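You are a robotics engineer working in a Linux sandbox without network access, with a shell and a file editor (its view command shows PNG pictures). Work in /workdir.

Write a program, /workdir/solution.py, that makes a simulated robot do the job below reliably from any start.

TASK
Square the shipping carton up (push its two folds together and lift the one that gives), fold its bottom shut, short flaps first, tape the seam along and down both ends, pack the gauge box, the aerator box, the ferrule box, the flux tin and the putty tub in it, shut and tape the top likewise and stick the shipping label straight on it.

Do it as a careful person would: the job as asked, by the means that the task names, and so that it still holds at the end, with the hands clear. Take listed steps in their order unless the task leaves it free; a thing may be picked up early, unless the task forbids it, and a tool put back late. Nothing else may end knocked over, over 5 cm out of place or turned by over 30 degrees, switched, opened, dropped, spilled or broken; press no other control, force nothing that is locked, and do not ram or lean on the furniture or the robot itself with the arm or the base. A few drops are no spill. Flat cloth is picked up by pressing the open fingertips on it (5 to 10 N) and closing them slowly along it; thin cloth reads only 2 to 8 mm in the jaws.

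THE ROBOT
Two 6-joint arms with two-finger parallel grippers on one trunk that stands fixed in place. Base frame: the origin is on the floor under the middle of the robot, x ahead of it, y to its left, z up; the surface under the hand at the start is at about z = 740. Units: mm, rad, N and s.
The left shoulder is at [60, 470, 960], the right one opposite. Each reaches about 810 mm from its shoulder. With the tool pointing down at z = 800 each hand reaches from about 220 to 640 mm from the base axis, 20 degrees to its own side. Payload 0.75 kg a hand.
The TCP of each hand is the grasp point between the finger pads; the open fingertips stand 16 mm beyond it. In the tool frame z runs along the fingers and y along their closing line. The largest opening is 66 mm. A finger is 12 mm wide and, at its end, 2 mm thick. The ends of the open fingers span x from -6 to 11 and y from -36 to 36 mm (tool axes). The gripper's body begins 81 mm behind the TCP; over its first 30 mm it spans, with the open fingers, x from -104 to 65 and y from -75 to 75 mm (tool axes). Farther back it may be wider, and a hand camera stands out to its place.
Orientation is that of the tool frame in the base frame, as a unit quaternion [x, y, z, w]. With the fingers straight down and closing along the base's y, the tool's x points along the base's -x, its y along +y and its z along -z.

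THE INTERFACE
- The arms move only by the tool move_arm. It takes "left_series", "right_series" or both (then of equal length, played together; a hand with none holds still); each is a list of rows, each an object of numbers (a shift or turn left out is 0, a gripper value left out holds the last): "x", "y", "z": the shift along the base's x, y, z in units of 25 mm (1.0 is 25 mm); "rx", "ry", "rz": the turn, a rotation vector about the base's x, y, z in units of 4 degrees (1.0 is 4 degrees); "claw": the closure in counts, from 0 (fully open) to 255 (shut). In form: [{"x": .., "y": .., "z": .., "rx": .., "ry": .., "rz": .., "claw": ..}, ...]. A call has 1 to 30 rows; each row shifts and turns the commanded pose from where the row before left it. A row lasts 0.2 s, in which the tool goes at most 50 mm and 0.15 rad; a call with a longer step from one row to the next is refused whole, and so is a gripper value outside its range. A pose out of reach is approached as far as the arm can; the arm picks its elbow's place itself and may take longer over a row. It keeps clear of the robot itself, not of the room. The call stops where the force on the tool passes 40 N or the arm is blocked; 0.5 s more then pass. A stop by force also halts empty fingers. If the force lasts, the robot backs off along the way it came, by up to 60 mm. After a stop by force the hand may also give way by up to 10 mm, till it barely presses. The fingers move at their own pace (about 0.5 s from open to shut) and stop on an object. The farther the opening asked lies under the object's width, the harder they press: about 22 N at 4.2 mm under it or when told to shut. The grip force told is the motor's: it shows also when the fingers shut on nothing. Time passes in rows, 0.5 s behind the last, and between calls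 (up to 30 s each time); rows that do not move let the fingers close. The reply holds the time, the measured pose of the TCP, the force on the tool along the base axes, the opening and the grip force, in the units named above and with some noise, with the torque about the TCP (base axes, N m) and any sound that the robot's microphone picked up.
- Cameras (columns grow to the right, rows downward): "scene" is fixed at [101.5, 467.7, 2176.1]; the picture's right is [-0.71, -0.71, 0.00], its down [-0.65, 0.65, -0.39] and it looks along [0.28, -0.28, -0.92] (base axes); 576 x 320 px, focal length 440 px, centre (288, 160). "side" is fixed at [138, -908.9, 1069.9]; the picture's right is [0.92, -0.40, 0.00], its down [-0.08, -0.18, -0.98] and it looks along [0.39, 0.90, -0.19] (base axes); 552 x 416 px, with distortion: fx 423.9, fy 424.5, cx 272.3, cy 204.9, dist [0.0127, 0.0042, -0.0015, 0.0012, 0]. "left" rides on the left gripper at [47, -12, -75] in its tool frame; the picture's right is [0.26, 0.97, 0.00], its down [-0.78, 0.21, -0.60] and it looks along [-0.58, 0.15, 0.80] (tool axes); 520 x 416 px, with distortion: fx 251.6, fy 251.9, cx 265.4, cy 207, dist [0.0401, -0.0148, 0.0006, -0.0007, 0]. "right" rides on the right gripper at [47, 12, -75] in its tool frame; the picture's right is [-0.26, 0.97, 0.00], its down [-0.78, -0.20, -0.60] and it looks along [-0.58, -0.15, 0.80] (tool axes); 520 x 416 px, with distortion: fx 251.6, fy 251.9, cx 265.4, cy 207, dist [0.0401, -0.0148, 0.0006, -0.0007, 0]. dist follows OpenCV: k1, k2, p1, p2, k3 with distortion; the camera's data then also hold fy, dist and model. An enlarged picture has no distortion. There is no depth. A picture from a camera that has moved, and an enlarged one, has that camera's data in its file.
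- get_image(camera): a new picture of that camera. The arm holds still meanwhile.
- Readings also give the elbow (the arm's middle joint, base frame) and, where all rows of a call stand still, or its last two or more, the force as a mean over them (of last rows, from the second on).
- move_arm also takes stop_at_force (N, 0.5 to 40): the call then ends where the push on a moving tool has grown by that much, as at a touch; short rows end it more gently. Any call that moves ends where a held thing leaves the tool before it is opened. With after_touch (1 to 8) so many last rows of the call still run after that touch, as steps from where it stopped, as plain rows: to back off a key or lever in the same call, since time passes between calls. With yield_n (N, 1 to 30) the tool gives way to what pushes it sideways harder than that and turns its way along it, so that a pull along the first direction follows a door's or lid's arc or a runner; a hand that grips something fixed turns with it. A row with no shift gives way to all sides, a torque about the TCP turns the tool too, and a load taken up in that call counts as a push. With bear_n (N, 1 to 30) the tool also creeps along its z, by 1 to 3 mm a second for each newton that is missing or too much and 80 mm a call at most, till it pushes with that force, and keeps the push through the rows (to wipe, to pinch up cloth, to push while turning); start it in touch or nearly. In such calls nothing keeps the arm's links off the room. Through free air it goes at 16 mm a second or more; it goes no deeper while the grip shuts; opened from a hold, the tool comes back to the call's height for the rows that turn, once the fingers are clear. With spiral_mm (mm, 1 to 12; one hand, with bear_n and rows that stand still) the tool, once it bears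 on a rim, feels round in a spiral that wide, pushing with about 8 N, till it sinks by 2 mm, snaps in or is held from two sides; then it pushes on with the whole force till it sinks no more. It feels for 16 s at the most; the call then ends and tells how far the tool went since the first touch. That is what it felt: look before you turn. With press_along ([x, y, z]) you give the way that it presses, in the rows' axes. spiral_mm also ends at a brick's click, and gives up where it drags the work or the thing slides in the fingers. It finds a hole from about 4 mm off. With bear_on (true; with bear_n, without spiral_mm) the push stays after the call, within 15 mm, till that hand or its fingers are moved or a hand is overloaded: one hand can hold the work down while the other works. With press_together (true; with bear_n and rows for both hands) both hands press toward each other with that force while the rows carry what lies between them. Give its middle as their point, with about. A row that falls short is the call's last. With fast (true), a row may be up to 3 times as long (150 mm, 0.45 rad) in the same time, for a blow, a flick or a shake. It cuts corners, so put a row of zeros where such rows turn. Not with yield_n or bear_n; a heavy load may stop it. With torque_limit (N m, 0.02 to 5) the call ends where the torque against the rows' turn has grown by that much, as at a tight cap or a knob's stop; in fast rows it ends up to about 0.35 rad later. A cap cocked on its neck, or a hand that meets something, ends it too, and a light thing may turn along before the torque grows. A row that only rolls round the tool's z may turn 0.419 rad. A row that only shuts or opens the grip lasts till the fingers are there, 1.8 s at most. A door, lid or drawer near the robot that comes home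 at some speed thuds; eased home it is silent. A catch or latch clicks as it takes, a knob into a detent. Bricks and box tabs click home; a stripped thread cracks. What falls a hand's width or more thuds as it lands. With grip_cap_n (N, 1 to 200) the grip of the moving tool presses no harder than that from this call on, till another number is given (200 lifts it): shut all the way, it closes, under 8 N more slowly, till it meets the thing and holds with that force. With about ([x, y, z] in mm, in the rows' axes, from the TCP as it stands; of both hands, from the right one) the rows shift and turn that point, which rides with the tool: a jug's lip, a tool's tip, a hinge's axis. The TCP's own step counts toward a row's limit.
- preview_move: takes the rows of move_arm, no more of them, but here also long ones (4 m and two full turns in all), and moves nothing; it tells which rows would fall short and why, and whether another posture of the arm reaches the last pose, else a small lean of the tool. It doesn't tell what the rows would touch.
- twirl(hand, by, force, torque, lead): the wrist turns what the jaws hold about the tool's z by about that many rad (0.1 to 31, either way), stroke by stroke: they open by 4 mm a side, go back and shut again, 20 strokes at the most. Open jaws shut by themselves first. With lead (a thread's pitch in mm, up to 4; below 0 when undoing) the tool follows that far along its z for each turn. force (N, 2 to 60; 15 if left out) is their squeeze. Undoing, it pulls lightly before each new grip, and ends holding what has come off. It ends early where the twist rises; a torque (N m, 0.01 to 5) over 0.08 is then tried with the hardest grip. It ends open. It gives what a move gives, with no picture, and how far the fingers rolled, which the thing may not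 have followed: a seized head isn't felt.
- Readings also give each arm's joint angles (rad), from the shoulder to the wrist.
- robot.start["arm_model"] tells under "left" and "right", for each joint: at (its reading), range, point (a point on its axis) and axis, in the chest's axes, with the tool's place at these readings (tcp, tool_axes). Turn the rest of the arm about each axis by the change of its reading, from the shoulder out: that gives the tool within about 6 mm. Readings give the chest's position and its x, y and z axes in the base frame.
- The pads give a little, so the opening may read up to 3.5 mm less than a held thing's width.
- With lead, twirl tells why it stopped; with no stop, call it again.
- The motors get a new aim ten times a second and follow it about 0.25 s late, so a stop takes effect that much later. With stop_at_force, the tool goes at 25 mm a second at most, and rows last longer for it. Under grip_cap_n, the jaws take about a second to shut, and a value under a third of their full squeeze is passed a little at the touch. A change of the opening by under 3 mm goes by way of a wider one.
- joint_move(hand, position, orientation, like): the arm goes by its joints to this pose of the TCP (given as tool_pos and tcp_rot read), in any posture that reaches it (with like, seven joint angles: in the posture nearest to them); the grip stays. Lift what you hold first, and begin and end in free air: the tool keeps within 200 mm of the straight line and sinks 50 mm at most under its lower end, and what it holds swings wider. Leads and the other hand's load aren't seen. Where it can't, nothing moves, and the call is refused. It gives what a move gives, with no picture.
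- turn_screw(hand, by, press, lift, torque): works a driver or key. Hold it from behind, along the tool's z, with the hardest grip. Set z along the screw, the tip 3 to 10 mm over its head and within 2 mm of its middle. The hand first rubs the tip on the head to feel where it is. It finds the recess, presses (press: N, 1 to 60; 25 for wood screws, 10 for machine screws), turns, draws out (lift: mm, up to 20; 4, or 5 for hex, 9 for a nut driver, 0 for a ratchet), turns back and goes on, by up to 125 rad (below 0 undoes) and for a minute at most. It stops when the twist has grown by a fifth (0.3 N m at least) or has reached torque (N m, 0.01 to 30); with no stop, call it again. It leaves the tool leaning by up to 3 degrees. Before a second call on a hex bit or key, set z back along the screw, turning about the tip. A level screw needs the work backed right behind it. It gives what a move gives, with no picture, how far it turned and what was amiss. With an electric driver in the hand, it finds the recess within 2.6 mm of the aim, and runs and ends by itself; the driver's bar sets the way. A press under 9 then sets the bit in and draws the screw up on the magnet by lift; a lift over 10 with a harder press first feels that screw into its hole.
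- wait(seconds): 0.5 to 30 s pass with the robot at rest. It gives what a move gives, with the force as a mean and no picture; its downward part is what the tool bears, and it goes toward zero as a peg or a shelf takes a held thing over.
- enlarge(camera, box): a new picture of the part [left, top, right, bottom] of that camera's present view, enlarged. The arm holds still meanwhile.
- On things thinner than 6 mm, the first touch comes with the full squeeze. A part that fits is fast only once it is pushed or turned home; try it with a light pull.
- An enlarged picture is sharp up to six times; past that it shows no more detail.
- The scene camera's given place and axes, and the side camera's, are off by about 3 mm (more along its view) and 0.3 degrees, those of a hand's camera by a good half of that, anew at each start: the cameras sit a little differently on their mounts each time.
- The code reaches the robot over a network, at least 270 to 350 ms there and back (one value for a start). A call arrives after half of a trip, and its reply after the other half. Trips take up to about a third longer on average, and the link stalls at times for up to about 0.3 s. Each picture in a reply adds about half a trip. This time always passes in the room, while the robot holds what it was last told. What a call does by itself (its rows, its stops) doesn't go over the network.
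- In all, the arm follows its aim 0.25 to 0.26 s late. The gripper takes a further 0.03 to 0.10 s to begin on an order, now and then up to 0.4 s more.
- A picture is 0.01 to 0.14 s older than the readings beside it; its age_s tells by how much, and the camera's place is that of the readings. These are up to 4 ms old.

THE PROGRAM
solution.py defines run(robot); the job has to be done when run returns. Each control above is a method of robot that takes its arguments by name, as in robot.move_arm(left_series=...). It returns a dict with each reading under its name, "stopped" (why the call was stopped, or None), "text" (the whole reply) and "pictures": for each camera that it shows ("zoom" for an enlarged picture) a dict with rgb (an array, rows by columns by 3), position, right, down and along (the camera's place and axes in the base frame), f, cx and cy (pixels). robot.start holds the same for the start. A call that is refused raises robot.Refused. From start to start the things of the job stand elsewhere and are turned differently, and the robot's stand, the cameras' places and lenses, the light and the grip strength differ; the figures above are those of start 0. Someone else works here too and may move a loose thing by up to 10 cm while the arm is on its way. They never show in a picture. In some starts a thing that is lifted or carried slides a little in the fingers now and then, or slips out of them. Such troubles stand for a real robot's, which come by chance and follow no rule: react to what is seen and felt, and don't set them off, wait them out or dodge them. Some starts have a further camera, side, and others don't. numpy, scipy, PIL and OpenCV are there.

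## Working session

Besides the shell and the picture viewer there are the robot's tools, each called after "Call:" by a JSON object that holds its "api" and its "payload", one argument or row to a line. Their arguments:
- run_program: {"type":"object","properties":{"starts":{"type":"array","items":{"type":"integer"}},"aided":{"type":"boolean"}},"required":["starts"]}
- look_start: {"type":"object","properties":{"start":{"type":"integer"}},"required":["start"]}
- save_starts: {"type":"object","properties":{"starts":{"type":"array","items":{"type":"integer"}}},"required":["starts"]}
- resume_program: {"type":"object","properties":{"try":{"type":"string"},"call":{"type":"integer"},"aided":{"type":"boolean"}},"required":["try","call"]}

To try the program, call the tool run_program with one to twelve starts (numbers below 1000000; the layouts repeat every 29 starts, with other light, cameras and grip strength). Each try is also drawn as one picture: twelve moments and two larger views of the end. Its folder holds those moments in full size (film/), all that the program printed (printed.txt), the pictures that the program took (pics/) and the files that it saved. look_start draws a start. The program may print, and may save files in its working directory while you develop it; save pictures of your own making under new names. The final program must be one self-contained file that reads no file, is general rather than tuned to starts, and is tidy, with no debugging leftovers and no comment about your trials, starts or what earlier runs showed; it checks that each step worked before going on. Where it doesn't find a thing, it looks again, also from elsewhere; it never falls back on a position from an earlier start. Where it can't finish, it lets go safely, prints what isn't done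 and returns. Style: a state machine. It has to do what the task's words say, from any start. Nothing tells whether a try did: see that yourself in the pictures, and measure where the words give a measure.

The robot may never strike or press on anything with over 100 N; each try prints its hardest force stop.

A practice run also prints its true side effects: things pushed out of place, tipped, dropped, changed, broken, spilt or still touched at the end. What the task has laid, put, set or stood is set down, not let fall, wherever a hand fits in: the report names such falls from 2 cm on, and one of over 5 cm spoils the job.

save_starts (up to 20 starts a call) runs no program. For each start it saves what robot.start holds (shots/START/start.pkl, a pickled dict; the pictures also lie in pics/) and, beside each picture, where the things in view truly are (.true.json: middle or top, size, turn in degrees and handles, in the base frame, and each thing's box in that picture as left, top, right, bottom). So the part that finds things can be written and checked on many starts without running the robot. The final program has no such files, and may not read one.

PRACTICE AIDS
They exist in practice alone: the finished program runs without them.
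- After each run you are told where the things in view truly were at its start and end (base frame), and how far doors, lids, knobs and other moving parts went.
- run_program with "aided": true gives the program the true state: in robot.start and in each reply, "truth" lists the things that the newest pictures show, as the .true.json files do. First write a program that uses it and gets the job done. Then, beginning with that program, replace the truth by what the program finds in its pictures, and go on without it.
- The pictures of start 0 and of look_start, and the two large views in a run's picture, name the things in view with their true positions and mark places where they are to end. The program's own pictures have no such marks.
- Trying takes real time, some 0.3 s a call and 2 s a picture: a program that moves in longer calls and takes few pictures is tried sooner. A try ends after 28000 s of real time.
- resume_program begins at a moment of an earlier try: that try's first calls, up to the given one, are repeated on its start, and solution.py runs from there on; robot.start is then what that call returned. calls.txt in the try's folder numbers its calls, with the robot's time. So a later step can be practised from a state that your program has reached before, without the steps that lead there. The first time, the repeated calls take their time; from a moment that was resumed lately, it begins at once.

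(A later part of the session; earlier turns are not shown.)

```bash
cd /workdir && cat fin/d_things.py fin/e_sight.py
```

```text
# ---------------------------------------------------------------- the things of the job

LONG, SHORT, FLAP, BOARD = 240.0, 170.0, 85.0, 3.5   # the carton's inner length and width, a flap's depth
LONG_WALL, SHORT_WALL = 101.0, 94.0                  # the walls' heights
END, SIDE = (LONG + BOARD) / 2, (SHORT + BOARD) / 2  # from the carton's middle to the hinges of its flaps
RIM_ON_FLAPS, RIM_ON_BOTTOM = TABLE + FLAP + LONG_WALL, TABLE + BOARD / 2 + LONG_WALL
LABEL, FEEDER = vec(114, 76, 0.4), vec(120, 118, 75)
SIGNBOARD = vec(150, 420, 265)
ROLL, ROLLER = vec(131.5, 26, 0), vec(235, -33.5, 0)   # from the middle of the gun's handle, which points along x
HANDLE = np.vstack([vec(8, 0, 0) + CUBE * (63, *half) for half in ((11, 12), (7, 16))])
GUN_LEVEL = TABLE + 29
# Balls that fill the gun, from its roller.
GUN_BALLS = np.array([[0, 0, w, 13] for w in (-16, 0, 16)] + [[-30, 15, w, 18] for w in (-12, 12)]
                     + [[-105 + 28 * cos(a), 59.5 + 28 * sin(a), 0, 28] for a in range(0, 360, 45)]
                     + [[s, 33.5, 0, 16] for s in range(-290, -160, 30)], float)
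CIRCLE = np.array([[cos(a), sin(a), z] for a in range(0, 360, 12) for z in (-1, 1)])

Item = namedtuple('Item', 'colour size round')
ITEMS = {'gauge box': Item('green', vec(78, 54, 36), False), 'aerator box': Item('blue', vec(60, 45, 30), False),
         'ferrule box': Item('purple', vec(70, 40, 28), False), 'flux tin': Item('red', vec(54, 54, 24), True),
         'putty tub': Item('yellow', vec(54, 54, 38), True)}


class Frame:
    """A place with a heading: u runs along it, v to the left of it."""

    def __init__(self, origin, yaw):
        self.origin, self.yaw = np.asarray(origin, float), float(yaw)
        self.u, self.v = heading(yaw), heading(yaw + 90)

    def at(self, i, j, z=0.0):
        return self.origin + i * self.u + j * self.v + z * Z

    def of(self, p):
        return (p - self.origin) @ rot(Z, self.yaw)

    def toward(self, other, t):
        return Frame(self.origin + t * (other.origin - self.origin), self.yaw + t * wrap(other.yaw - self.yaw))

    def apart(self, other, lever=120):
        """By how much a point at the lever's end differs between two frames."""
        return norm(self.origin - other.origin) + lever * abs(math.radians(wrap(self.yaw - other.yaw)))

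    def box(self, centre, size):
        return upright(self.at(*centre), self.yaw, size)


# A shape turns numbers (x, y, heading, ...) into convex parts, each given by its corners.

def carton_parts(centre, a, w, t, skew, upper, lower):
    """Long walls along a and facing w, the short ones at the skew to them; t points to the upper flaps."""
    b, n = a * cos(skew) + w * sin(skew), w * cos(skew) - a * sin(skew)
    walls = [(-LONG / 2 * a, b, n, SHORT, SHORT_WALL), (LONG / 2 * a, b, -n, SHORT, SHORT_WALL),
             (-SHORT / 2 * b, a, -w, LONG, LONG_WALL), (SHORT / 2 * b, a, w, LONG, LONG_WALL)]
    parts = []
    for (middle, along, out, length, height), *bends in zip(walls, upper, lower):
        middle = centre + middle + BOARD / 2 * out
        parts.append(middle + CUBE @ [along * length / 2, out * BOARD / 2, t * height / 2])
        for way, bend in zip((t, -t), bends):
            d, m = way * cos(bend) - out * sin(bend), out * cos(bend) + way * sin(bend)
            parts.append(middle + way * height / 2 + d * FLAP / 2
                         + CUBE @ [along * (length / 2 - BOARD), d * FLAP / 2, m * BOARD / 2])
    return parts


def lying_carton(x):
    """x: the middle of the wall that it lies on, its heading, and how far it is opened."""
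    at = Frame(level(x, TABLE + BOARD), x[2])
    return carton_parts(at.at(SHORT / 2 * cos(x[3]), 0, SHORT / 2 * sin(x[3])), at.u, Z, at.v, x[3], [0] * 4, [0] * 4)


def standing_carton(rim):
    """x: its middle, its heading, its skew, and the bends of the upper flaps at -u, +u, -v and +v."""
    lower = [0 if rim == RIM_ON_FLAPS else 90] * 4
    return lambda x: carton_parts(level(x, rim - LONG_WALL / 2), heading(x[2]), heading(x[2] + 90), Z, x[3], x[4:], lower)


def solid(size, foot=TABLE, corners_of=CUBE):
    return lambda x: [level(x, foot + size[2] / 2) + (corners_of * size / 2) @ rot(Z, x[2]).T]


def gun_parts(handle, R):
    return [handle + HANDLE @ R.T, handle + (ROLL + CIRCLE * (53.5, 53.5, 24)) @ R.T]


def lying_gun(x):
    return gun_parts(level(x, GUN_LEVEL), rot(Z, x[2]))


def gun_bulk(x):
    return lying_gun(x) + [corners(Frame(level(x, GUN_LEVEL), x[2]).box((200, -15, 0), (100, 70, 58)))]


def feeder(x):
    return [corners(Frame(level(x, TABLE), x[2]).box((26, 0, FEEDER[2] / 2), FEEDER)), *solid(LABEL, TABLE + FEEDER[2])(x)]


def signboard(x):
    """x: the middle of its foot and the way that it leans."""
    at = Frame(level(x, TABLE), x[2])
    return [np.array([at.at(k * SIGNBOARD[0], j * SIGNBOARD[1], k * SIGNBOARD[2]) for k in (0, 1) for j in (-0.5, 0.5)])]

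# ---------------------------------------------------------------- finding shapes in pictures

# Hue and its leeway, and the saturations between which a pixel comes to count, all against the table's grey.
COLOURS = {'brown': (63, 24, 0.12, 0.38), 'orange': (64, 12, 0.56, 0.72), 'red': (32, 14, 0.25, 0.6),
           'yellow': (78, 11, 0.5, 0.8), 'green': (162, 35, 0.12, 0.32), 'blue': (-115, 30, 0.16, 0.4),
           'purple': (-28, 30, 0.12, 0.3)}
UNSEEN = 0.35   # what a hidden pixel counts for in a search

Edges = namedtuple('Edges', 'a b t normal pixel')   # at t between two corners, the outline crosses this pixel
Fit = namedtuple('Fit', 'x match seen')             # the share of the visible outline that is met, the visible share


def ramp(value, low, high):
    return np.clip((value - low) / (high - low), 0, 1)


def tint(rgb):
    logs = np.log(rgb.astype(np.float32) + 6)
    return np.stack([logs[..., 0] - logs[..., 1], (logs[..., 0] + logs[..., 1]) / 2 - logs[..., 2]], -1)


class Picture:
    """A pinhole picture; the columns of its camera's R are right, down and along."""

    def __init__(self, data):
        self.rgb = np.ascontiguousarray(data['rgb'])
        left, _, right = np.linalg.svd(np.column_stack([data['right'], data['down'], data['along']]))
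        self.camera = self.reported = Pose(np.array(data['position'], float), left @ right)
        self.f, self.centre = float(data['f']), vec(data['cx'], data['cy']) - 0.5
        self.size = np.array(self.rgb.shape[1::-1])

    def pixel(self, points, camera=None):
        camera = camera or self.camera
        q = (points - camera.p) @ camera.R
        return q[..., :2] / np.maximum(q[..., 2:], 10) * self.f + self.centre

    def shows(self, pixels):
        return ((pixels >= 0) & (pixels <= self.size - 1)).all(-1)

    def scale(self, points):
        """Pixels to the millimetre at these points."""
        return self.f / np.maximum((points - self.camera.p) @ self.camera.R[:, 2], 30)

    def sample(self, image, pixels, outside=0.0):
        return cv2.remap(image, pixels.astype(np.float32), None, cv2.INTER_LINEAR, borderValue=outside)

    def table(self, middle, reach):
        """The colours of the table, or of what hides it, round a point."""
        steps = np.linspace(-reach, reach, 40)
        pixels = self.pixel(np.stack(np.meshgrid(middle[0] + steps, middle[1] + steps, [TABLE]), -1)[:, :, 0])
        return self.sample(self.rgb, pixels)[self.shows(pixels)]

    def grey(self, middle, reach):
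        """The table's tint: the commonest among the lighter pixels that are not brown."""
        colours = self.table(middle, reach)
        tints = tint(colours[colours.min(1) > 45])
        grey = np.median(tints[tints[:, 1] < np.percentile(tints[:, 1], 40)], 0)
        for _ in range(5):
            off = np.linalg.norm(tints - grey, axis=1)
            grey = tints[off <= max(0.06, off.min())].mean(0)
        return grey

    def lightness(self, grey, middle, reach, usual):
        """The table's lightness round a point."""
        colours = self.table(middle, reach)
        plain = colours[(np.linalg.norm(tint(colours) - grey, axis=1) < 0.15) & (colours.min(1) > 35)]
        return float(np.percentile(plain.mean(1), 60)) if len(plain) > 40 else usual

    def develop(self, grey, lightness):
        """Works out hue, saturation and lightness against the table's."""
        smooth = cv2.GaussianBlur(self.rgb.astype(np.float32), (0, 0), 0.7)
        a, b = np.moveaxis(tint(smooth) - grey.astype(np.float32), -1, 0)
        self.hue, self.saturation, self.light = np.degrees(np.arctan2(b, a)), np.hypot(a, b), smooth.mean(2) / lightness
        self.dark = ((self.light < 0.56) & (self.saturation < 0.3) | (self.light < 0.17)).astype(np.float32)
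        return self

    def share(self, *colours):
        """For each pixel, how far it is of one of the colours."""
        shares = []
        for colour in colours:
            if colour == 'white':
                shares.append(ramp(self.light, 1.2, 1.45) * ramp(self.saturation, 0.3, 0.2))
            else:
                hue, leeway, low, high = COLOURS[colour]
                shares.append(ramp(self.saturation, low, high) * ramp(self.light, 0.1, 0.2)
                              * ramp(np.abs(wrap(self.hue - hue)), 1.3 * leeway, 0.7 * leeway))
        return np.minimum(sum(shares), 1).astype(np.float32)

    def cover(self, parts):
        return fill([self.pixel(part) for part in parts], self.size)


def fill(polygons, size):
    image = np.zeros(size[::-1], np.float32)
    for points in polygons:
        cv2.fillConvexPoly(image, cv2.convexHull(np.clip(points * 16, -1e6, 1e6).round().astype(np.int32)), 1, shift=4)
    return image


def search(picture, share, shape, x, reach, turns, cell):
    """The place and heading near x where the shape covers most of the colour and has least of it round about."""
    eye = picture.camera.p
    height = np.vstack(shape(x))[:, 2].mean()
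    shadows = [[(eye[:2] - x[:2] + (part - eye)[:, :2] * (height - eye[2]) / (part[:, 2:] - eye[2])) / cell
                for part in shape(x + turn * np.eye(len(x))[2])] for turn in turns]
    n, m = int(np.abs(np.vstack(sum(shadows, []))).max()) + 7, (np.ones(2) * reach / cell).astype(int)
    spans = [x[i] + cell * np.arange(-n - m[i], n + m[i] + 1) for i in (0, 1)]
    pixels = picture.pixel(np.stack(np.meshgrid(*spans, [height]), -1)[:, :, 0])
    plan, sure = picture.sample(np.maximum(share, UNSEEN * picture.dark), pixels, UNSEEN), picture.sample(share, pixels)
    best = None
    for turn, shadow in zip(turns, shadows):
        inside = fill([part + n for part in shadow], (2 * n + 1, 2 * n + 1))
        around = cv2.dilate(inside, np.ones((11, 11))) - inside
        marks = cv2.matchTemplate(plan, inside / inside.sum() - around / around.sum(), cv2.TM_CCORR)
        covered = cv2.matchTemplate(sure, inside / inside.sum(), cv2.TM_CCORR)
        marks = np.minimum(marks, 2 * covered)
        j, i = np.unravel_index(marks.argmax(), marks.shape)
        if best is None or marks[j, i] > best[0]:
            best = marks[j, i], x + np.r_[cell * (i - m[0]), cell * (j - m[1]), turn, np.zeros(len(x) - 3)]
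    return best


def outline(picture, share, parts, reach):
    """Where the colour ends within reach of the parts' outline; how many points of it are in sight, and of how many."""
    points = np.vstack(parts)
    pixels, scale = picture.pixel(points), float(np.median(picture.scale(points)))
    found, first = [], 0
    for part in parts:
        hull = first + cv2.convexHull(pixels[first:first + len(part)].astype(np.float32), returnPoints=False)[:, 0]
        for a, b in zip(hull, np.roll(hull, -1)):
            n = math.ceil(norm(points[a] - points[b]) / 4 - 0.3)
            found += [(a, b, (i + 0.5) / n) for i in range(n)]
        first += len(part)
    a, b, t = np.array(found).T
    a, b, t = a.astype(int), b.astype(int), t[:, None]
    middle, along = picture.pixel(points[a] * (1 - t) + points[b] * t), pixels[b] - pixels[a]
    normal = along[:, ::-1] * (1, -1) / (np.linalg.norm(along, axis=1, keepdims=True) + 1e-9)
    width, span = max(2, round(2 * scale)), max(2, round(reach * scale))
    free = picture.sample(picture.cover(parts), middle[:, None] + normal[:, None] * vec(2, 2 + width)[:, None]).max(1) < 0.2
    if not free.any():
        return Edges(a[free], b[free], t[free], normal[free], middle[free]), 0, 1
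    a, b, t, middle, normal = a[free], b[free], t[free], middle[free], normal[free]
    lines = middle[:, None] + normal[:, None] * (np.arange(-span - width, span + width) + 0.5)[:, None]
    sums, dark = (np.pad(np.cumsum(values, 1), ((0, 0), (1, 0))) / width for values in
                  (picture.sample(share, lines), np.maximum(picture.sample(picture.dark, lines), ~picture.shows(lines))))
    inner, outer = sums[:, width:-width] - sums[:, :-2 * width], sums[:, 2 * width:] - sums[:, width:-width]
    hidden = dark[:, 2 * width:] - dark[:, width:-width] > 0.4
    steps = np.where(hidden, 0, inner - outer)
    rows, k = np.arange(len(a)), (steps - 0.25 * np.abs(np.linspace(-1, 1, 2 * span + 1))).argmax(1)
    good = steps[rows, k] > 0.5
    offset = k - span + (inner + outer - 1)[rows, k] * width * 0.5
    edges = Edges(*(value[good] for value in (a, b, t, normal, middle + normal * offset[:, None])))
    return edges, int((good | ~hidden[:, span]).sum()), len(a)


def misfit(picture, edges, parts, camera=None):
    """By how many millimetres the parts' outline is off the edges."""
    points = np.vstack(parts)
    points = points[edges.a] * (1 - edges.t) + points[edges.b] * edges.t
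    return ((picture.pixel(points, camera) - edges.pixel) * edges.normal).sum(1) / picture.scale(points)


def solve(errors, x, expected, spread, tolerance, rounds=3):
    """Robust least squares, with each number believed to lie within its spread of the expected value."""
    for _ in range(rounds):
        error = errors(x)
        slopes = np.column_stack([errors(x + step) - error for step in np.diag(spread / 100)]) * 100
        weighted = slopes.T * (0.3 / (1 + (error / tolerance) ** 2))
        x = x - spread * np.linalg.solve(weighted @ slopes + np.eye(len(x)), weighted @ error + (x - expected) / spread)
    return x


def fit(picture, share, shape, x, spread, reaches=(10, 6, 4, 3), expected=None):
    """Draws a shape onto the edges of its colour."""
    expected, spread = x if expected is None else expected, np.array(spread, float)
    for reach in reaches:
        edges, visible, whole = outline(picture, share, shape(x), reach)
        if len(edges.a) < 6:
            return Fit(x, 0.0, 0.0)
        x = solve(lambda k: misfit(picture, edges, shape(k)), x, expected, spread, reach / 3)
    leeway = 1.5 + 0.5 / float(picture.scale(shape(x)[0][0]))
    return Fit(x, float((np.abs(misfit(picture, edges, shape(x))) < leeway).sum()) / visible, visible / whole)
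```

```bash
cd /workdir && cat fin/f_eye.py fin/y_job.py fin/dev.py exp/full.py exp/tr.py
```

```text
# ---------------------------------------------------------------- looking for things

SCENE = 'scene'
CAMERA = vec(47, 0, -75)   # a hand's camera, in the tool's axes
RESTS = (vec(215, 400, 1000), vec(200, 190, 960))
LOOKOUTS = [vec(x, y, TABLE) for x in (400, 620) for y in (-450, -150, 150, 400)]


def remounted(camera, by):
    return Pose(camera.p + camera.R @ by[:3], camera.R @ spin(np.radians(by[3:])))


class Thing:
    """What a thing looks like, and the numbers of its shape: as last seen, or as expected till it is found."""

    def __init__(self, name, colours, shape, x, spread, turns, bulk=None):
        self.name, self.colours, self.turns, self.found = name, colours, turns, False
        self.become(shape, x, spread, bulk)

    def become(self, shape, x, spread, bulk=None, others=()):
        """others: what else the numbers after its place and heading may be."""
        self.shape, self.x, self.spread, self.bulk, self.others = shape, np.array(x, float), spread, bulk or shape, others

    def frame(self, z=TABLE):
        return Frame(level(self.x, z), self.x[2])

    def points(self):
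        return np.vstack(self.shape(self.x))

    def paint(self, picture):
        """The picture as it is to be read for this thing, and how far each pixel may belong to it."""
        share, scale = picture.share(*self.colours), min(float(picture.scale(self.points().mean(0))), 2.5)
        disc = lambda radius: cv2.getStructuringElement(cv2.MORPH_ELLIPSE, (2 * math.ceil(radius * scale) + 1,) * 2)
        if self.name not in ('carton', 'gun'):   # there is print on it
            near = cv2.dilate(cv2.morphologyEx(share, cv2.MORPH_OPEN, disc(1)), disc(30))
            share = np.minimum(share + near * picture.share('white' if self.name in ITEMS else 'brown'), 1)
            share = cv2.morphologyEx(share, cv2.MORPH_CLOSE, disc(5 if self.name == 'signboard' else 2.5))
        if self.name == 'label':   # what is dark round it is its feeder, not an arm
            picture = copy.copy(picture)
            picture.dark = 0 * picture.dark
        return picture, share


class Eye:
    """Finds things. All places are as the scene camera has them; the arms are calibrated to agree."""

    def __init__(self, rig):
        self.rig = rig
        self.lens = {name: Picture(data) for name, data in rig.robot.start['pictures'].items()}
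        self.table = {}   # its tint and lightness in each camera
        self.gauge(SCENE, self.lens[SCENE], vec(480, 0), 300)
        self.mount = {h: np.zeros(6) for h in SIDES}   # how a hand's camera sits off its given place
        tool = rig.arm[RIGHT].reading
        self.seat = Pose((self.lens[RIGHT].reported.p - tool.p) @ tool.R, tool.R.T @ self.lens[RIGHT].reported.R)
        self.things = {thing.name: thing for thing in (
            Thing('carton', ('brown',), lying_carton, (450, 0, -90, 2), (20, 20, 5, 0.1), range(-45, 46, 5)),
            Thing('signboard', ('white',), signboard, (700, 0, 0), (30, 30, 8), range(-32, 33, 8)),
            Thing('gun', ('orange', 'red'), lying_gun, (400, -450, 0), (20, 20, 8), range(-180, 180, 10), gun_bulk),
            Thing('label', ('white',), solid(LABEL, TABLE + FEEDER[2]), (650, -380, 0), (20, 20, 8), range(-56, 57, 8), feeder),
            *(Thing(name, (item.colour,), solid(item.size, TABLE, CIRCLE if item.round else CUBE), (480, 230, 0),
                    (10, 10, 0.01 if item.round else 8), [0] if item.round else range(0, 180, 10))
              for name, item in ITEMS.items()))}

    def gauge(self, camera, picture, middle, reach):
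        grey = picture.grey(middle, reach)
        self.table[camera] = grey, picture.lightness(grey, middle, reach, 105.0)

    def camera(self, h, picture, error=None, mount=None):
        """Where a hand's camera truly was."""
        return remounted(self.rig.arm[h].correct(picture.reported, picture.joints, error),
                         self.mount[h] if mount is None else mount)

    def look(self, camera, points, margin):
        """A new picture; that of the scene camera is enlarged round the points."""
        lens = self.lens[camera]
        low, high = np.zeros(2), lens.size
        if camera == SCENE:
            pixels = lens.pixel(np.vstack([points + margin * heading(a) for a in range(0, 360, 45)]))
            low = np.clip(pixels.min(0), 0, lens.size - 60)
            high = np.clip(pixels.max(0), low + 60, lens.size)
        box = [int(k) for k in (*low, *high)]
        picture = Picture(self.rig.call('enlarge', camera=camera, box=box)['pictures']['zoom'])
        middle, reach = points.mean(0), max(np.ptp(points, axis=0).max() / 2 + margin, 150)
        if camera in SIDES:
            picture.joints = self.rig.arm[camera].joints
            picture.camera = self.camera(camera, picture)
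        if camera not in self.table:
            self.gauge(camera, picture, middle, reach)
        grey, usual = self.table[camera]
        return picture.develop(grey, min(max(picture.lightness(grey, middle, reach, usual), 0.7 * usual), 1.15 * usual))

    def match(self, picture, thing, reach, turns):
        """The best fit of a thing within reach of its last place, if it is a good one."""
        (picture, share), size = thing.paint(picture), np.ptp(thing.points(), axis=0).max()
        for name in ('signboard', 'gun'):
            if name != thing.name and thing.name != 'carton' and self.things[name].found:
                share = share * (1 - picture.cover(self.things[name].shape(self.things[name].x)))
        cell, best = 3 if size < 150 else 5, Fit(thing.x, 0.0, 0.0)
        for rest in (thing.x[3:], *thing.others):
            mark, x = search(picture, share, thing.shape, np.r_[thing.x[:3], rest], reach, turns, cell)
            found = fit(picture, share, thing.shape, x, thing.spread, (2.5 * cell, 6, 4, 3))
            if mark > 0.3 and found.seen > 0.5 and found.match > best.match:
                best = found
            if best.match > 0.85:
                break
        return best if best.match > (0.42 if thing.name in ITEMS else 0.6) else None

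    def spot(self, name, picture, reach, anew=False):
        """Tells whether a picture shows the thing, and takes down where."""
        thing = self.things[name]
        anew = anew or not thing.found or len(thing.turns) == 1
        found = self.match(picture, thing, reach, thing.turns if anew else range(-24, 25, 4))
        if found:
            thing.x, thing.found = found.x, True
            self.enter_up(name)
        return bool(found)

    def enter_up(self, name):
        thing = self.things[name]
        self.rig.room[name] = [bounds(part) for part in thing.bulk(thing.x)]

    def glance(self, name, camera, reach, anew=False):
        return self.spot(name, self.look(camera, self.things[name].points(), reach + 20), reach, anew)

    def find(self, name):
        """Looks for a thing: in the scene, again with the arms out of the way, and then from the hands."""
        thing, rig = self.things[name], self.rig
        if thing.found and self.glance(name, SCENE, 40):
            return thing.frame()
        free = [h for h in SIDES if not rig.arm[h].held]
        for rest in RESTS:
            self.rest(*free, where=rest)
            if self.glance(name, SCENE, 130 if thing.found and rest is RESTS[0] else 380, True):
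                return thing.frame()
        for target in [thing.points().mean(0)] * thing.found + sorted(LOOKOUTS, key=lambda p: norm(p[:2] - thing.x[:2])):
            for h in free:
                views = self.views(h, target) if target[1] * SIGN[h] > -200 else []
                if views:
                    rig.travel(h, min(views, key=lambda q: np.abs(q - rig.arm[h].q).sum()))
                    rig.settle(h, rounds=1, within=0)
                    thing.x[:2] = target[:2]
                    seen = self.glance(name, h, 200, True)
                    self.rest(h)
                    if seen:
                        return thing.frame()
                    break
        raise Trouble(f'the {name} is nowhere to be seen')

    def rest(self, *hands, where=RESTS[0]):
        """Takes hands out of the scene camera's view of the table."""
        for h in hands:
            p = where * vec(1, SIGN[h], 1)
            if norm(self.rig.arm[h].goal.p - p) > 20:
                self.rig.enter(h, *([Pose(p, aim(-Z, x=side * Y))] for side in (1, -1)))

    def views(self, h, target):
        """Postures in which a hand's camera sees a point from well above it."""
        found, boxes, other = [], self.rig.obstacles(), self.rig.arm[OTHER[h]].balls()
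        for tilt, azimuth, roll in itertools.product((12, 28, 42), range(0, 360, 45), range(0, 360, 60)):
            way = heading(azimuth) * sin(tilt) - Z * cos(tilt)
            pose = touch(target - 330 * way, aim(way, x=heading(roll)) @ rot(Y, 22), CAMERA)
            found += [q for q in postures(h, pose)[:1] if slack(q) > 0.2 and clearance(arm_balls(h, q, OPEN), boxes, other) > 50]
        return found

    def calibrate(self, h):
        """Finds how far an arm's readings are off, from varied views of the flat carton and of what lies beside it."""
        rig, carton = self.rig, self.things['carton']
        before = self.find('carton')
        beside = [thing.points().mean(0) for thing in self.things.values()
                  if thing.found and thing.name in (ITEMS if h == LEFT else ('gun', 'label'))]
        chosen, pictures = [], []
        for target, count in ((carton.points().mean(0), 5), (np.mean(beside or [carton.points().mean(0)], 0), 3)):
            views = np.array(self.views(h, target))
            for _ in range(count):
                apart = [np.linalg.norm(views - q, axis=1) for q, _ in chosen or [(rig.arm[h].q, None)]]
                chosen.append((views[np.min(apart, 0).argmax()], count == 5))
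        while chosen:
            chosen.sort(key=lambda view: -np.abs(view[0] - rig.arm[h].q).max())
            q, centred = chosen.pop()
            rig.travel(h, q, OPEN)
            rig.wait(0.5)
            pictures.append((self.look(h, carton.points(), 100), centred))
        self.rest(h)
        if self.find('carton').apart(before) > 5:
            raise Trouble('the carton was moved during the calibration')
        self.adjust(h, pictures)

    def adjust(self, h, pictures):
        """Fits the errors of an arm and of its camera so that the pictures show the things where they are."""
        carton, arm = self.things['carton'], self.rig.arm[h]
        things = [thing for thing in self.things.values() if thing.found and thing.name != 'signboard']
        shapes = {thing: thing.shape(thing.x) for thing in things}
        painted = {(p, thing): thing.paint(p) for p, _ in pictures for thing in things
                   if thing is carton or p.shows(p.pixel(thing.points().mean(0)))}
        edges = {}
        for p in (p for p, centred in pictures if centred):
            x = search(*painted[p, carton], carton.shape, carton.x, 70, range(-12, 13, 3), 5)[1]
            x = fit(*painted[p, carton], carton.shape, x, carton.spread, (16, 12)).x
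            edges[p, carton] = outline(*painted[p, carton], carton.shape(x), 14)[0]

        def errors(k):
            cameras = {p: self.camera(h, p, k[:9], k[9:15]) for p, _ in pictures}
            shapes[carton] = carton.shape(carton.x + vec(0, 0, k[15], 0))
            return np.concatenate([misfit(p, found, shapes[thing], cameras[p]) for (p, thing), found in edges.items()]) / 2

        spread = vec(*[2.5] * 6, 8, 8, 4, *[1.5] * 3, *[0.2] * 3, 0.4)
        e = solve(errors, 0 * spread, 0 * spread, spread, 15, 4)
        for reach in (12, 8, 6, 4, 3):
            for (p, thing), (shown, share) in painted.items():
                p.camera = shown.camera = self.camera(h, p, e[:9], e[9:15])
                if (p, thing) in edges or reach < 10:
                    edges[p, thing] = outline(shown, share, shapes[thing], reach)[0]
            e = solve(errors, e, 0 * e, spread, reach / 6)
        if len(errors(e)) < 500 or np.median(np.abs(errors(e))) > 0.6:
            raise Trouble(f'the views from the {h} hand do not agree')
        arm.recalibrate(e[:9])
        self.mount[h] = e[9:15]

    def held_gun(self, axes, grip):
        """The roller's place and the gun's axes in the right tool's, if it was gripped with these axes at this point."""
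        picture = self.look(RIGHT, np.array([level(self.rig.arm[RIGHT].goal.p, TABLE)]), 200)
        picture.camera = remounted(self.seat, self.mount[RIGHT])
        shares, spread = (picture.share('red'), picture.share('orange')), vec(8, 1, 5, 1.5, 8, 1.5)

        def seat(x):
            R = axes @ spin(np.radians(x[3:]))
            return R @ (x[:3] - grip), R

        fits = []
        for droop in (2, 12, 22, 32):
            x = expected = vec(0, 0, 0, 0, droop, 0)
            for reach in (10, 8, 6, 4, 3, 2):
                edges = [outline(picture, share, [part], reach)[0] for share, part in zip(shares, gun_parts(*seat(x)))]
                errors = lambda k: np.concatenate([misfit(picture, found, [part])
                                                   for found, part in zip(edges, gun_parts(*seat(k)))])
                x = solve(errors, x, expected, spread, reach / 4)
            fits.append((np.clip(1 - np.abs(errors(x)), 0, 1).sum(), x))
        mark, x = max(fits, key=lambda found: found[0])
        if mark < 20:
            raise Trouble('the tape gun is not to be seen in the fingers')
        handle, R = seat(x)
        return handle + R @ ROLLER, R


# ---------------------------------------------------------------- the job

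class Job:
    """Each state looks at how things stand, does its part and names the next state."""

    TRIES = 4

    def __init__(self, robot):
        self.rig = rig = Rig(robot)
        self.eye = eye = Eye(rig)
        self.carton = eye.things['carton']
        self.packing, self.squaring, self.folding = Packing(rig, eye), Squaring(rig, eye), Folding(rig, eye)
        self.carrying, self.taping, self.labelling = Carrying(rig, eye), Taping(rig, eye), Labelling(rig, eye)
        self.rim, self.calibrated = RIM_ON_FLAPS, set()

    def survey(self):
        rig, eye = self.rig, self.eye
        rig.room['unseen'] = [upright((600, 0, TABLE), 0, (700, 1300, 200))]
        eye.rest(*SIDES)
        del rig.room['unseen']
        for names, middle, reach in ((('signboard', 'gun', 'carton', 'label'), (500, 0), 700), (ITEMS, (480, 200), 330)):
            picture = eye.look(SCENE, np.array([[*middle, TABLE]]), reach)
            for name in names:
                eye.spot(name, picture, 330)
        for name, thing in eye.things.items():
            if thing.found:
                eye.glance(name, SCENE, 30)
        return 'calibrate'

    def calibrate(self):
        for h in SIDES:
            if h not in self.calibrated:
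                self.eye.calibrate(h)
                self.calibrated.add(h)
        for name, thing in self.eye.things.items():
            if not thing.found:
                self.eye.find(name)
        return 'clear'

    def clear(self):
        self.eye.find('carton')
        self.packing.clear(self.squaring.lane())
        return 'slide'

    def slide(self):
        self.eye.rest(*SIDES)
        at, site = self.eye.find('carton'), self.squaring.site()
        if site.apart(at) < 5:
            return 'square'
        self.squaring.slide(site)
        return 'slide'

    def square(self):
        self.eye.find('carton')
        if self.carton.x[3] < 15:
            self.squaring.open()
        elif self.carton.x[3] < 80:
            self.squaring.bend()
        else:
            return 'stand'
        return 'square'

    def stand(self):
        self.eye.find('carton')
        self.squaring.stand()
        return 'place'

    def place(self):
        self.eye.rest(*SIDES)
        if self.eye.find('carton').apart(FOLDING_PLACE) < 25:
            return 'fold'
        self.squaring.place()
        return 'place'

    def fold(self):
        self.eye.rest(*SIDES)
        self.eye.find('carton')
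        (self.folding.bottom if self.rim == RIM_ON_FLAPS else self.folding.top)(self.carton.frame(self.rim))
        return 'tape'

    def tape(self):
        self.eye.rest(*SIDES)
        self.taping.take()
        self.eye.find('carton')
        top = self.carton.frame(self.rim + BOARD / 2)
        self.taping.hold(top)
        whole = self.taping.stroke(top)
        self.carton.x[4:] = 90
        self.eye.enter_up('carton')
        self.taping.put_back()
        return 'turn' if self.rim == RIM_ON_FLAPS else 'label'

    def turn(self):
        self.eye.rest(*SIDES)
        self.eye.find('carton')
        self.carrying.turn_over()
        self.rim = RIM_ON_BOTTOM
        return 'splay'

    def splay(self):
        self.eye.rest(*SIDES)
        self.eye.find('carton')
        self.folding.splay(self.carton.frame(self.rim), 98)
        self.eye.rest(*SIDES)
        return 'pack'

    def pack(self):
        left = [name for name in SLOTS if name not in self.packing.packed]
        if not left:
            return 'carry'
        self.packing.pack(left[0])
        return 'pack'

    def carry(self):
        self.eye.rest(*SIDES)
        if self.eye.find('carton').apart(FOLDING_PLACE) < 30:
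            return 'fold'
        self.carrying.carry(FOLDING_PLACE, self.rim - 40)
        return 'carry'

    def label(self):
        self.eye.rest(*SIDES)
        self.eye.find('carton')
        self.labelling.take(self.carton.frame(self.rim + BOARD / 2))
        self.eye.find('carton')
        self.labelling.lay(self.carton.frame(self.rim + BOARD / 2))
        self.eye.rest(*SIDES)
        return None

    def run(self, state='survey'):
        while state:
            state = getattr(self, state)()

# ---------------------------------------------------------------- DEV
import pickle, traceback, sys, types, time
_m = sys.modules['_sol'] = types.ModuleType('_sol')
class Made:
    def __init__(s, name, *a): s.name, s.a = name, a
    def __call__(s, x): return FACT[s.name](*s.a)(x)
FACT = {'standing_carton': standing_carton, 'solid': solid}
def standing_carton(*a): return Made('standing_carton', *a)
def solid(*a): return Made('solid', *a)
np.set_printoptions(suppress=True, linewidth=200, precision=2)
TRUTH = {}; COUNT = [0]; MARKS = {}; CAMS = {}
_call = Rig.call
def call(self, name, **k):
    COUNT[0] += 1; r = _call(self, name, **k)
    for t in r.get('truth') or []: TRUTH[t['name']] = t
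    if name == 'get_image': CAMS[k['camera']] = r['pictures'][k['camera']]
    s = f"== {COUNT[0]} {name} " + (str(len(next(iter(k.values())))) + ' ' + ''.join(h[0] for h in k) if name == 'move_arm' else k.get('camera', ''))
    if 'left_tool_pos' in r:
        s += f" t{r['t']}"
        for h, a in self.arm.items():
            if h + '_series' in k or k.get('hand') == h: s += f"\n   {h[0]} p{(a.pose().p + a.pose().R @ a.point).round()} miss{a.miss().round()} r{angle(a.pose().R, a.goal.R):.0f} trim{a.trim.round()} F{np.round(r[h + '_contact_force'])} push{a.goal.push.round()} w{a.width} q{a.joints}"
        s += ''.join('\n   !! ' + l[:200] for l in r['text'].split('\n') if l.startswith(('heard', 'stopped')) or 'reach' in l or 'body' in l)
    open('log.txt', 'a').write(s + '\n'); return r
Rig.call = call
def flaps():
    ab = lambda k: ''.join(w[0] for w in k.split()[2:4])
    return ' '.join(f"{ab(k)}={t['now']:.0f}" for k, t in sorted(TRUTH.items()) if 'now' in t and abs(t['now']) > .9 and ab(k) not in ('bw', 'rw')) + ' ' + str([TRUTH.get('shipping carton', {}).get(k) for k in ('centre', 'yaw', 'tilt')])
def note(*a): s = ' '.join(map(str, a)); print(f'[{COUNT[0]}]', s); open('log.txt', 'a').write('## ' + s + '\n')
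def peek(rig, P, w=200, cam='side'):
    if not HAS_SIDE[0]: cam = 'scene'; w = w * .7
    if cam not in CAMS: rig.call('get_image', camera=cam)
    c = CAMS[cam]; H, W = c['rgb'].shape[:2]; d = P - np.array(c['position']); x = c['cx'] + c['f'] * (d @ c['right']) / (d @ c['along']); y = c['cy'] + c['f'] * (d @ c['down']) / (d @ c['along']); hh = w * H / W
    x = min(max(x - w / 2, 0), W - w); y = min(max(y - hh / 2, 0), H - hh); rig.call('enlarge', camera=cam, box=[float(x), float(y), float(x + w), float(y + hh)]); open('log.txt', 'a').write('## ' + flaps() + '\n')
RESUMED = False; HAS_SIDE = [False]
def register():
    for n, c in list(globals().items()):
        if isinstance(c, (type, types.FunctionType)) and c.__name__ == n and c.__module__ in (__name__, Rig.__module__, Pose.__module__, None, 'builtins') and n != 'register': c.__module__ = '_sol'; setattr(_m, n, c)
def mark(name, job):
    rig = job.rig; rig.wait(.5); robot, rig.robot = rig.robot, None
    for p in job.eye.lens.values(): p.rgb = p.rgb[:1, :1]
    MARKS[f'{name}@{COUNT[0]}'] = pickle.dumps((job, COUNT[0], TRUTH)); rig.robot = robot; pickle.dump(MARKS, open('marks.pkl', 'wb')); open('log.txt', 'a').write(f'## MARK {name}@{COUNT[0]}\n')
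def resume(robot):
    import glob, re
    global RESUMED
    if 't' not in robot.start or robot.start['t'] < 1: return Job(robot), 'survey'
    for run, n in re.findall(r'(\S+) (\d+)', open('/workdir/resume.txt').read()):
        f = f'/workdir/runs/{run}/log.txt'; m = re.search(r'wait +t([\d.]+)\n## MARK (\w+@' + n + ')\n', open(f).read())
        job, n, T = pickle.loads(pickle.load(open(f.replace('log.txt', 'marks.pkl'), 'rb'))[m[2]])
        FOUND.append((max(norm(a.reading.p - robot.start[h + '_tool_pos']) for h, a in job.rig.arm.items()) + .05 * abs(float(m[1]) - robot.start['t']), f, m[2], job, n, T))
    off, f, name, job, COUNT[0], T = min(FOUND, key=lambda e: e[0]); TRUTH.update(T); job.rig.robot = robot; RESUMED = True; note('resumed', f[14:-8], name, round(off, 1))
    for a in job.rig.arm.values(): a.read(robot.start)
    return job, name.split('@')[0]
FOUND = []; TRACE = {}; STATE = ['']
_move = Rig.move
def move(self, paths, *a, **k):
    try: return _move(self, paths, *a, **k)
    finally:
        t = TRACE.get(STATE[0])
        if t and (len(t) < 3 or any(norm(self.arm[h].goal.push) > 0 for h in paths)): peek(self, vec(*t[0]), t[1])
Rig.move = move
def watch(*states):
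    for name in states:
        def step(self, f=getattr(Job, name), name=name):
            HAS_SIDE[0] = 'side' in self.eye.lens; mark(name, self); STATE[0] = name; t0 = time.process_time()
            try: r = f(self)
            except Trouble as e: note('TROUBLE', name, e, flaps()); raise
            note(name, '>', r, f'cpu{time.process_time() - t0:.0f}', self.carton.x.round().astype(int).tolist(), flaps()); return r
        setattr(Job, name, step)
_spot = Eye.spot
def spot(self, name, picture, reach, anew=False):
    r = _spot(self, name, picture, reach, anew); t = TRUTH.get({'carton': 'shipping carton', 'label': 'shipping label'}.get(name, name), {})
    open('log.txt', 'a').write(f"## spot {name} {r} {self.things[name].x.round(1)} true {t.get('centre')} {t.get('yaw')}\n"); return r
Eye.spot = spot
_match = Eye.match
_fit = fit
def fit(*a, **k):
    r = _fit(*a, **k); open('log.txt', 'a').write(f"## fit {r.x.round(1)} match {r.match:.2f} seen {r.seen:.2f}\n"); return r
OUT = []
_roll = Taping.roll
def roll(self, top, steps):
    for s in steps:
        n = len(self.rig.heard); _roll(self, top, [s]); p = self.arm.pose(); OUT.append(' '.join(map(str, [*(top.of(p.p + p.R @ self.arm.point) * vec(-1, 1, 1)).round().astype(int), *self.rig.heard[n:]])).replace('snap', 'SNAP'))
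Taping.roll = roll
register()
watch('survey','calibrate','clear','slide','square','stand','place','fold','tape','turn','splay','pack','carry','label')
def run(robot):
    job, state = resume(robot)
    try: job.run(state)
    except Trouble: pass
    finally: note('; '.join(OUT))
TRACE['stand'] = (380, 0, 870), 300
```

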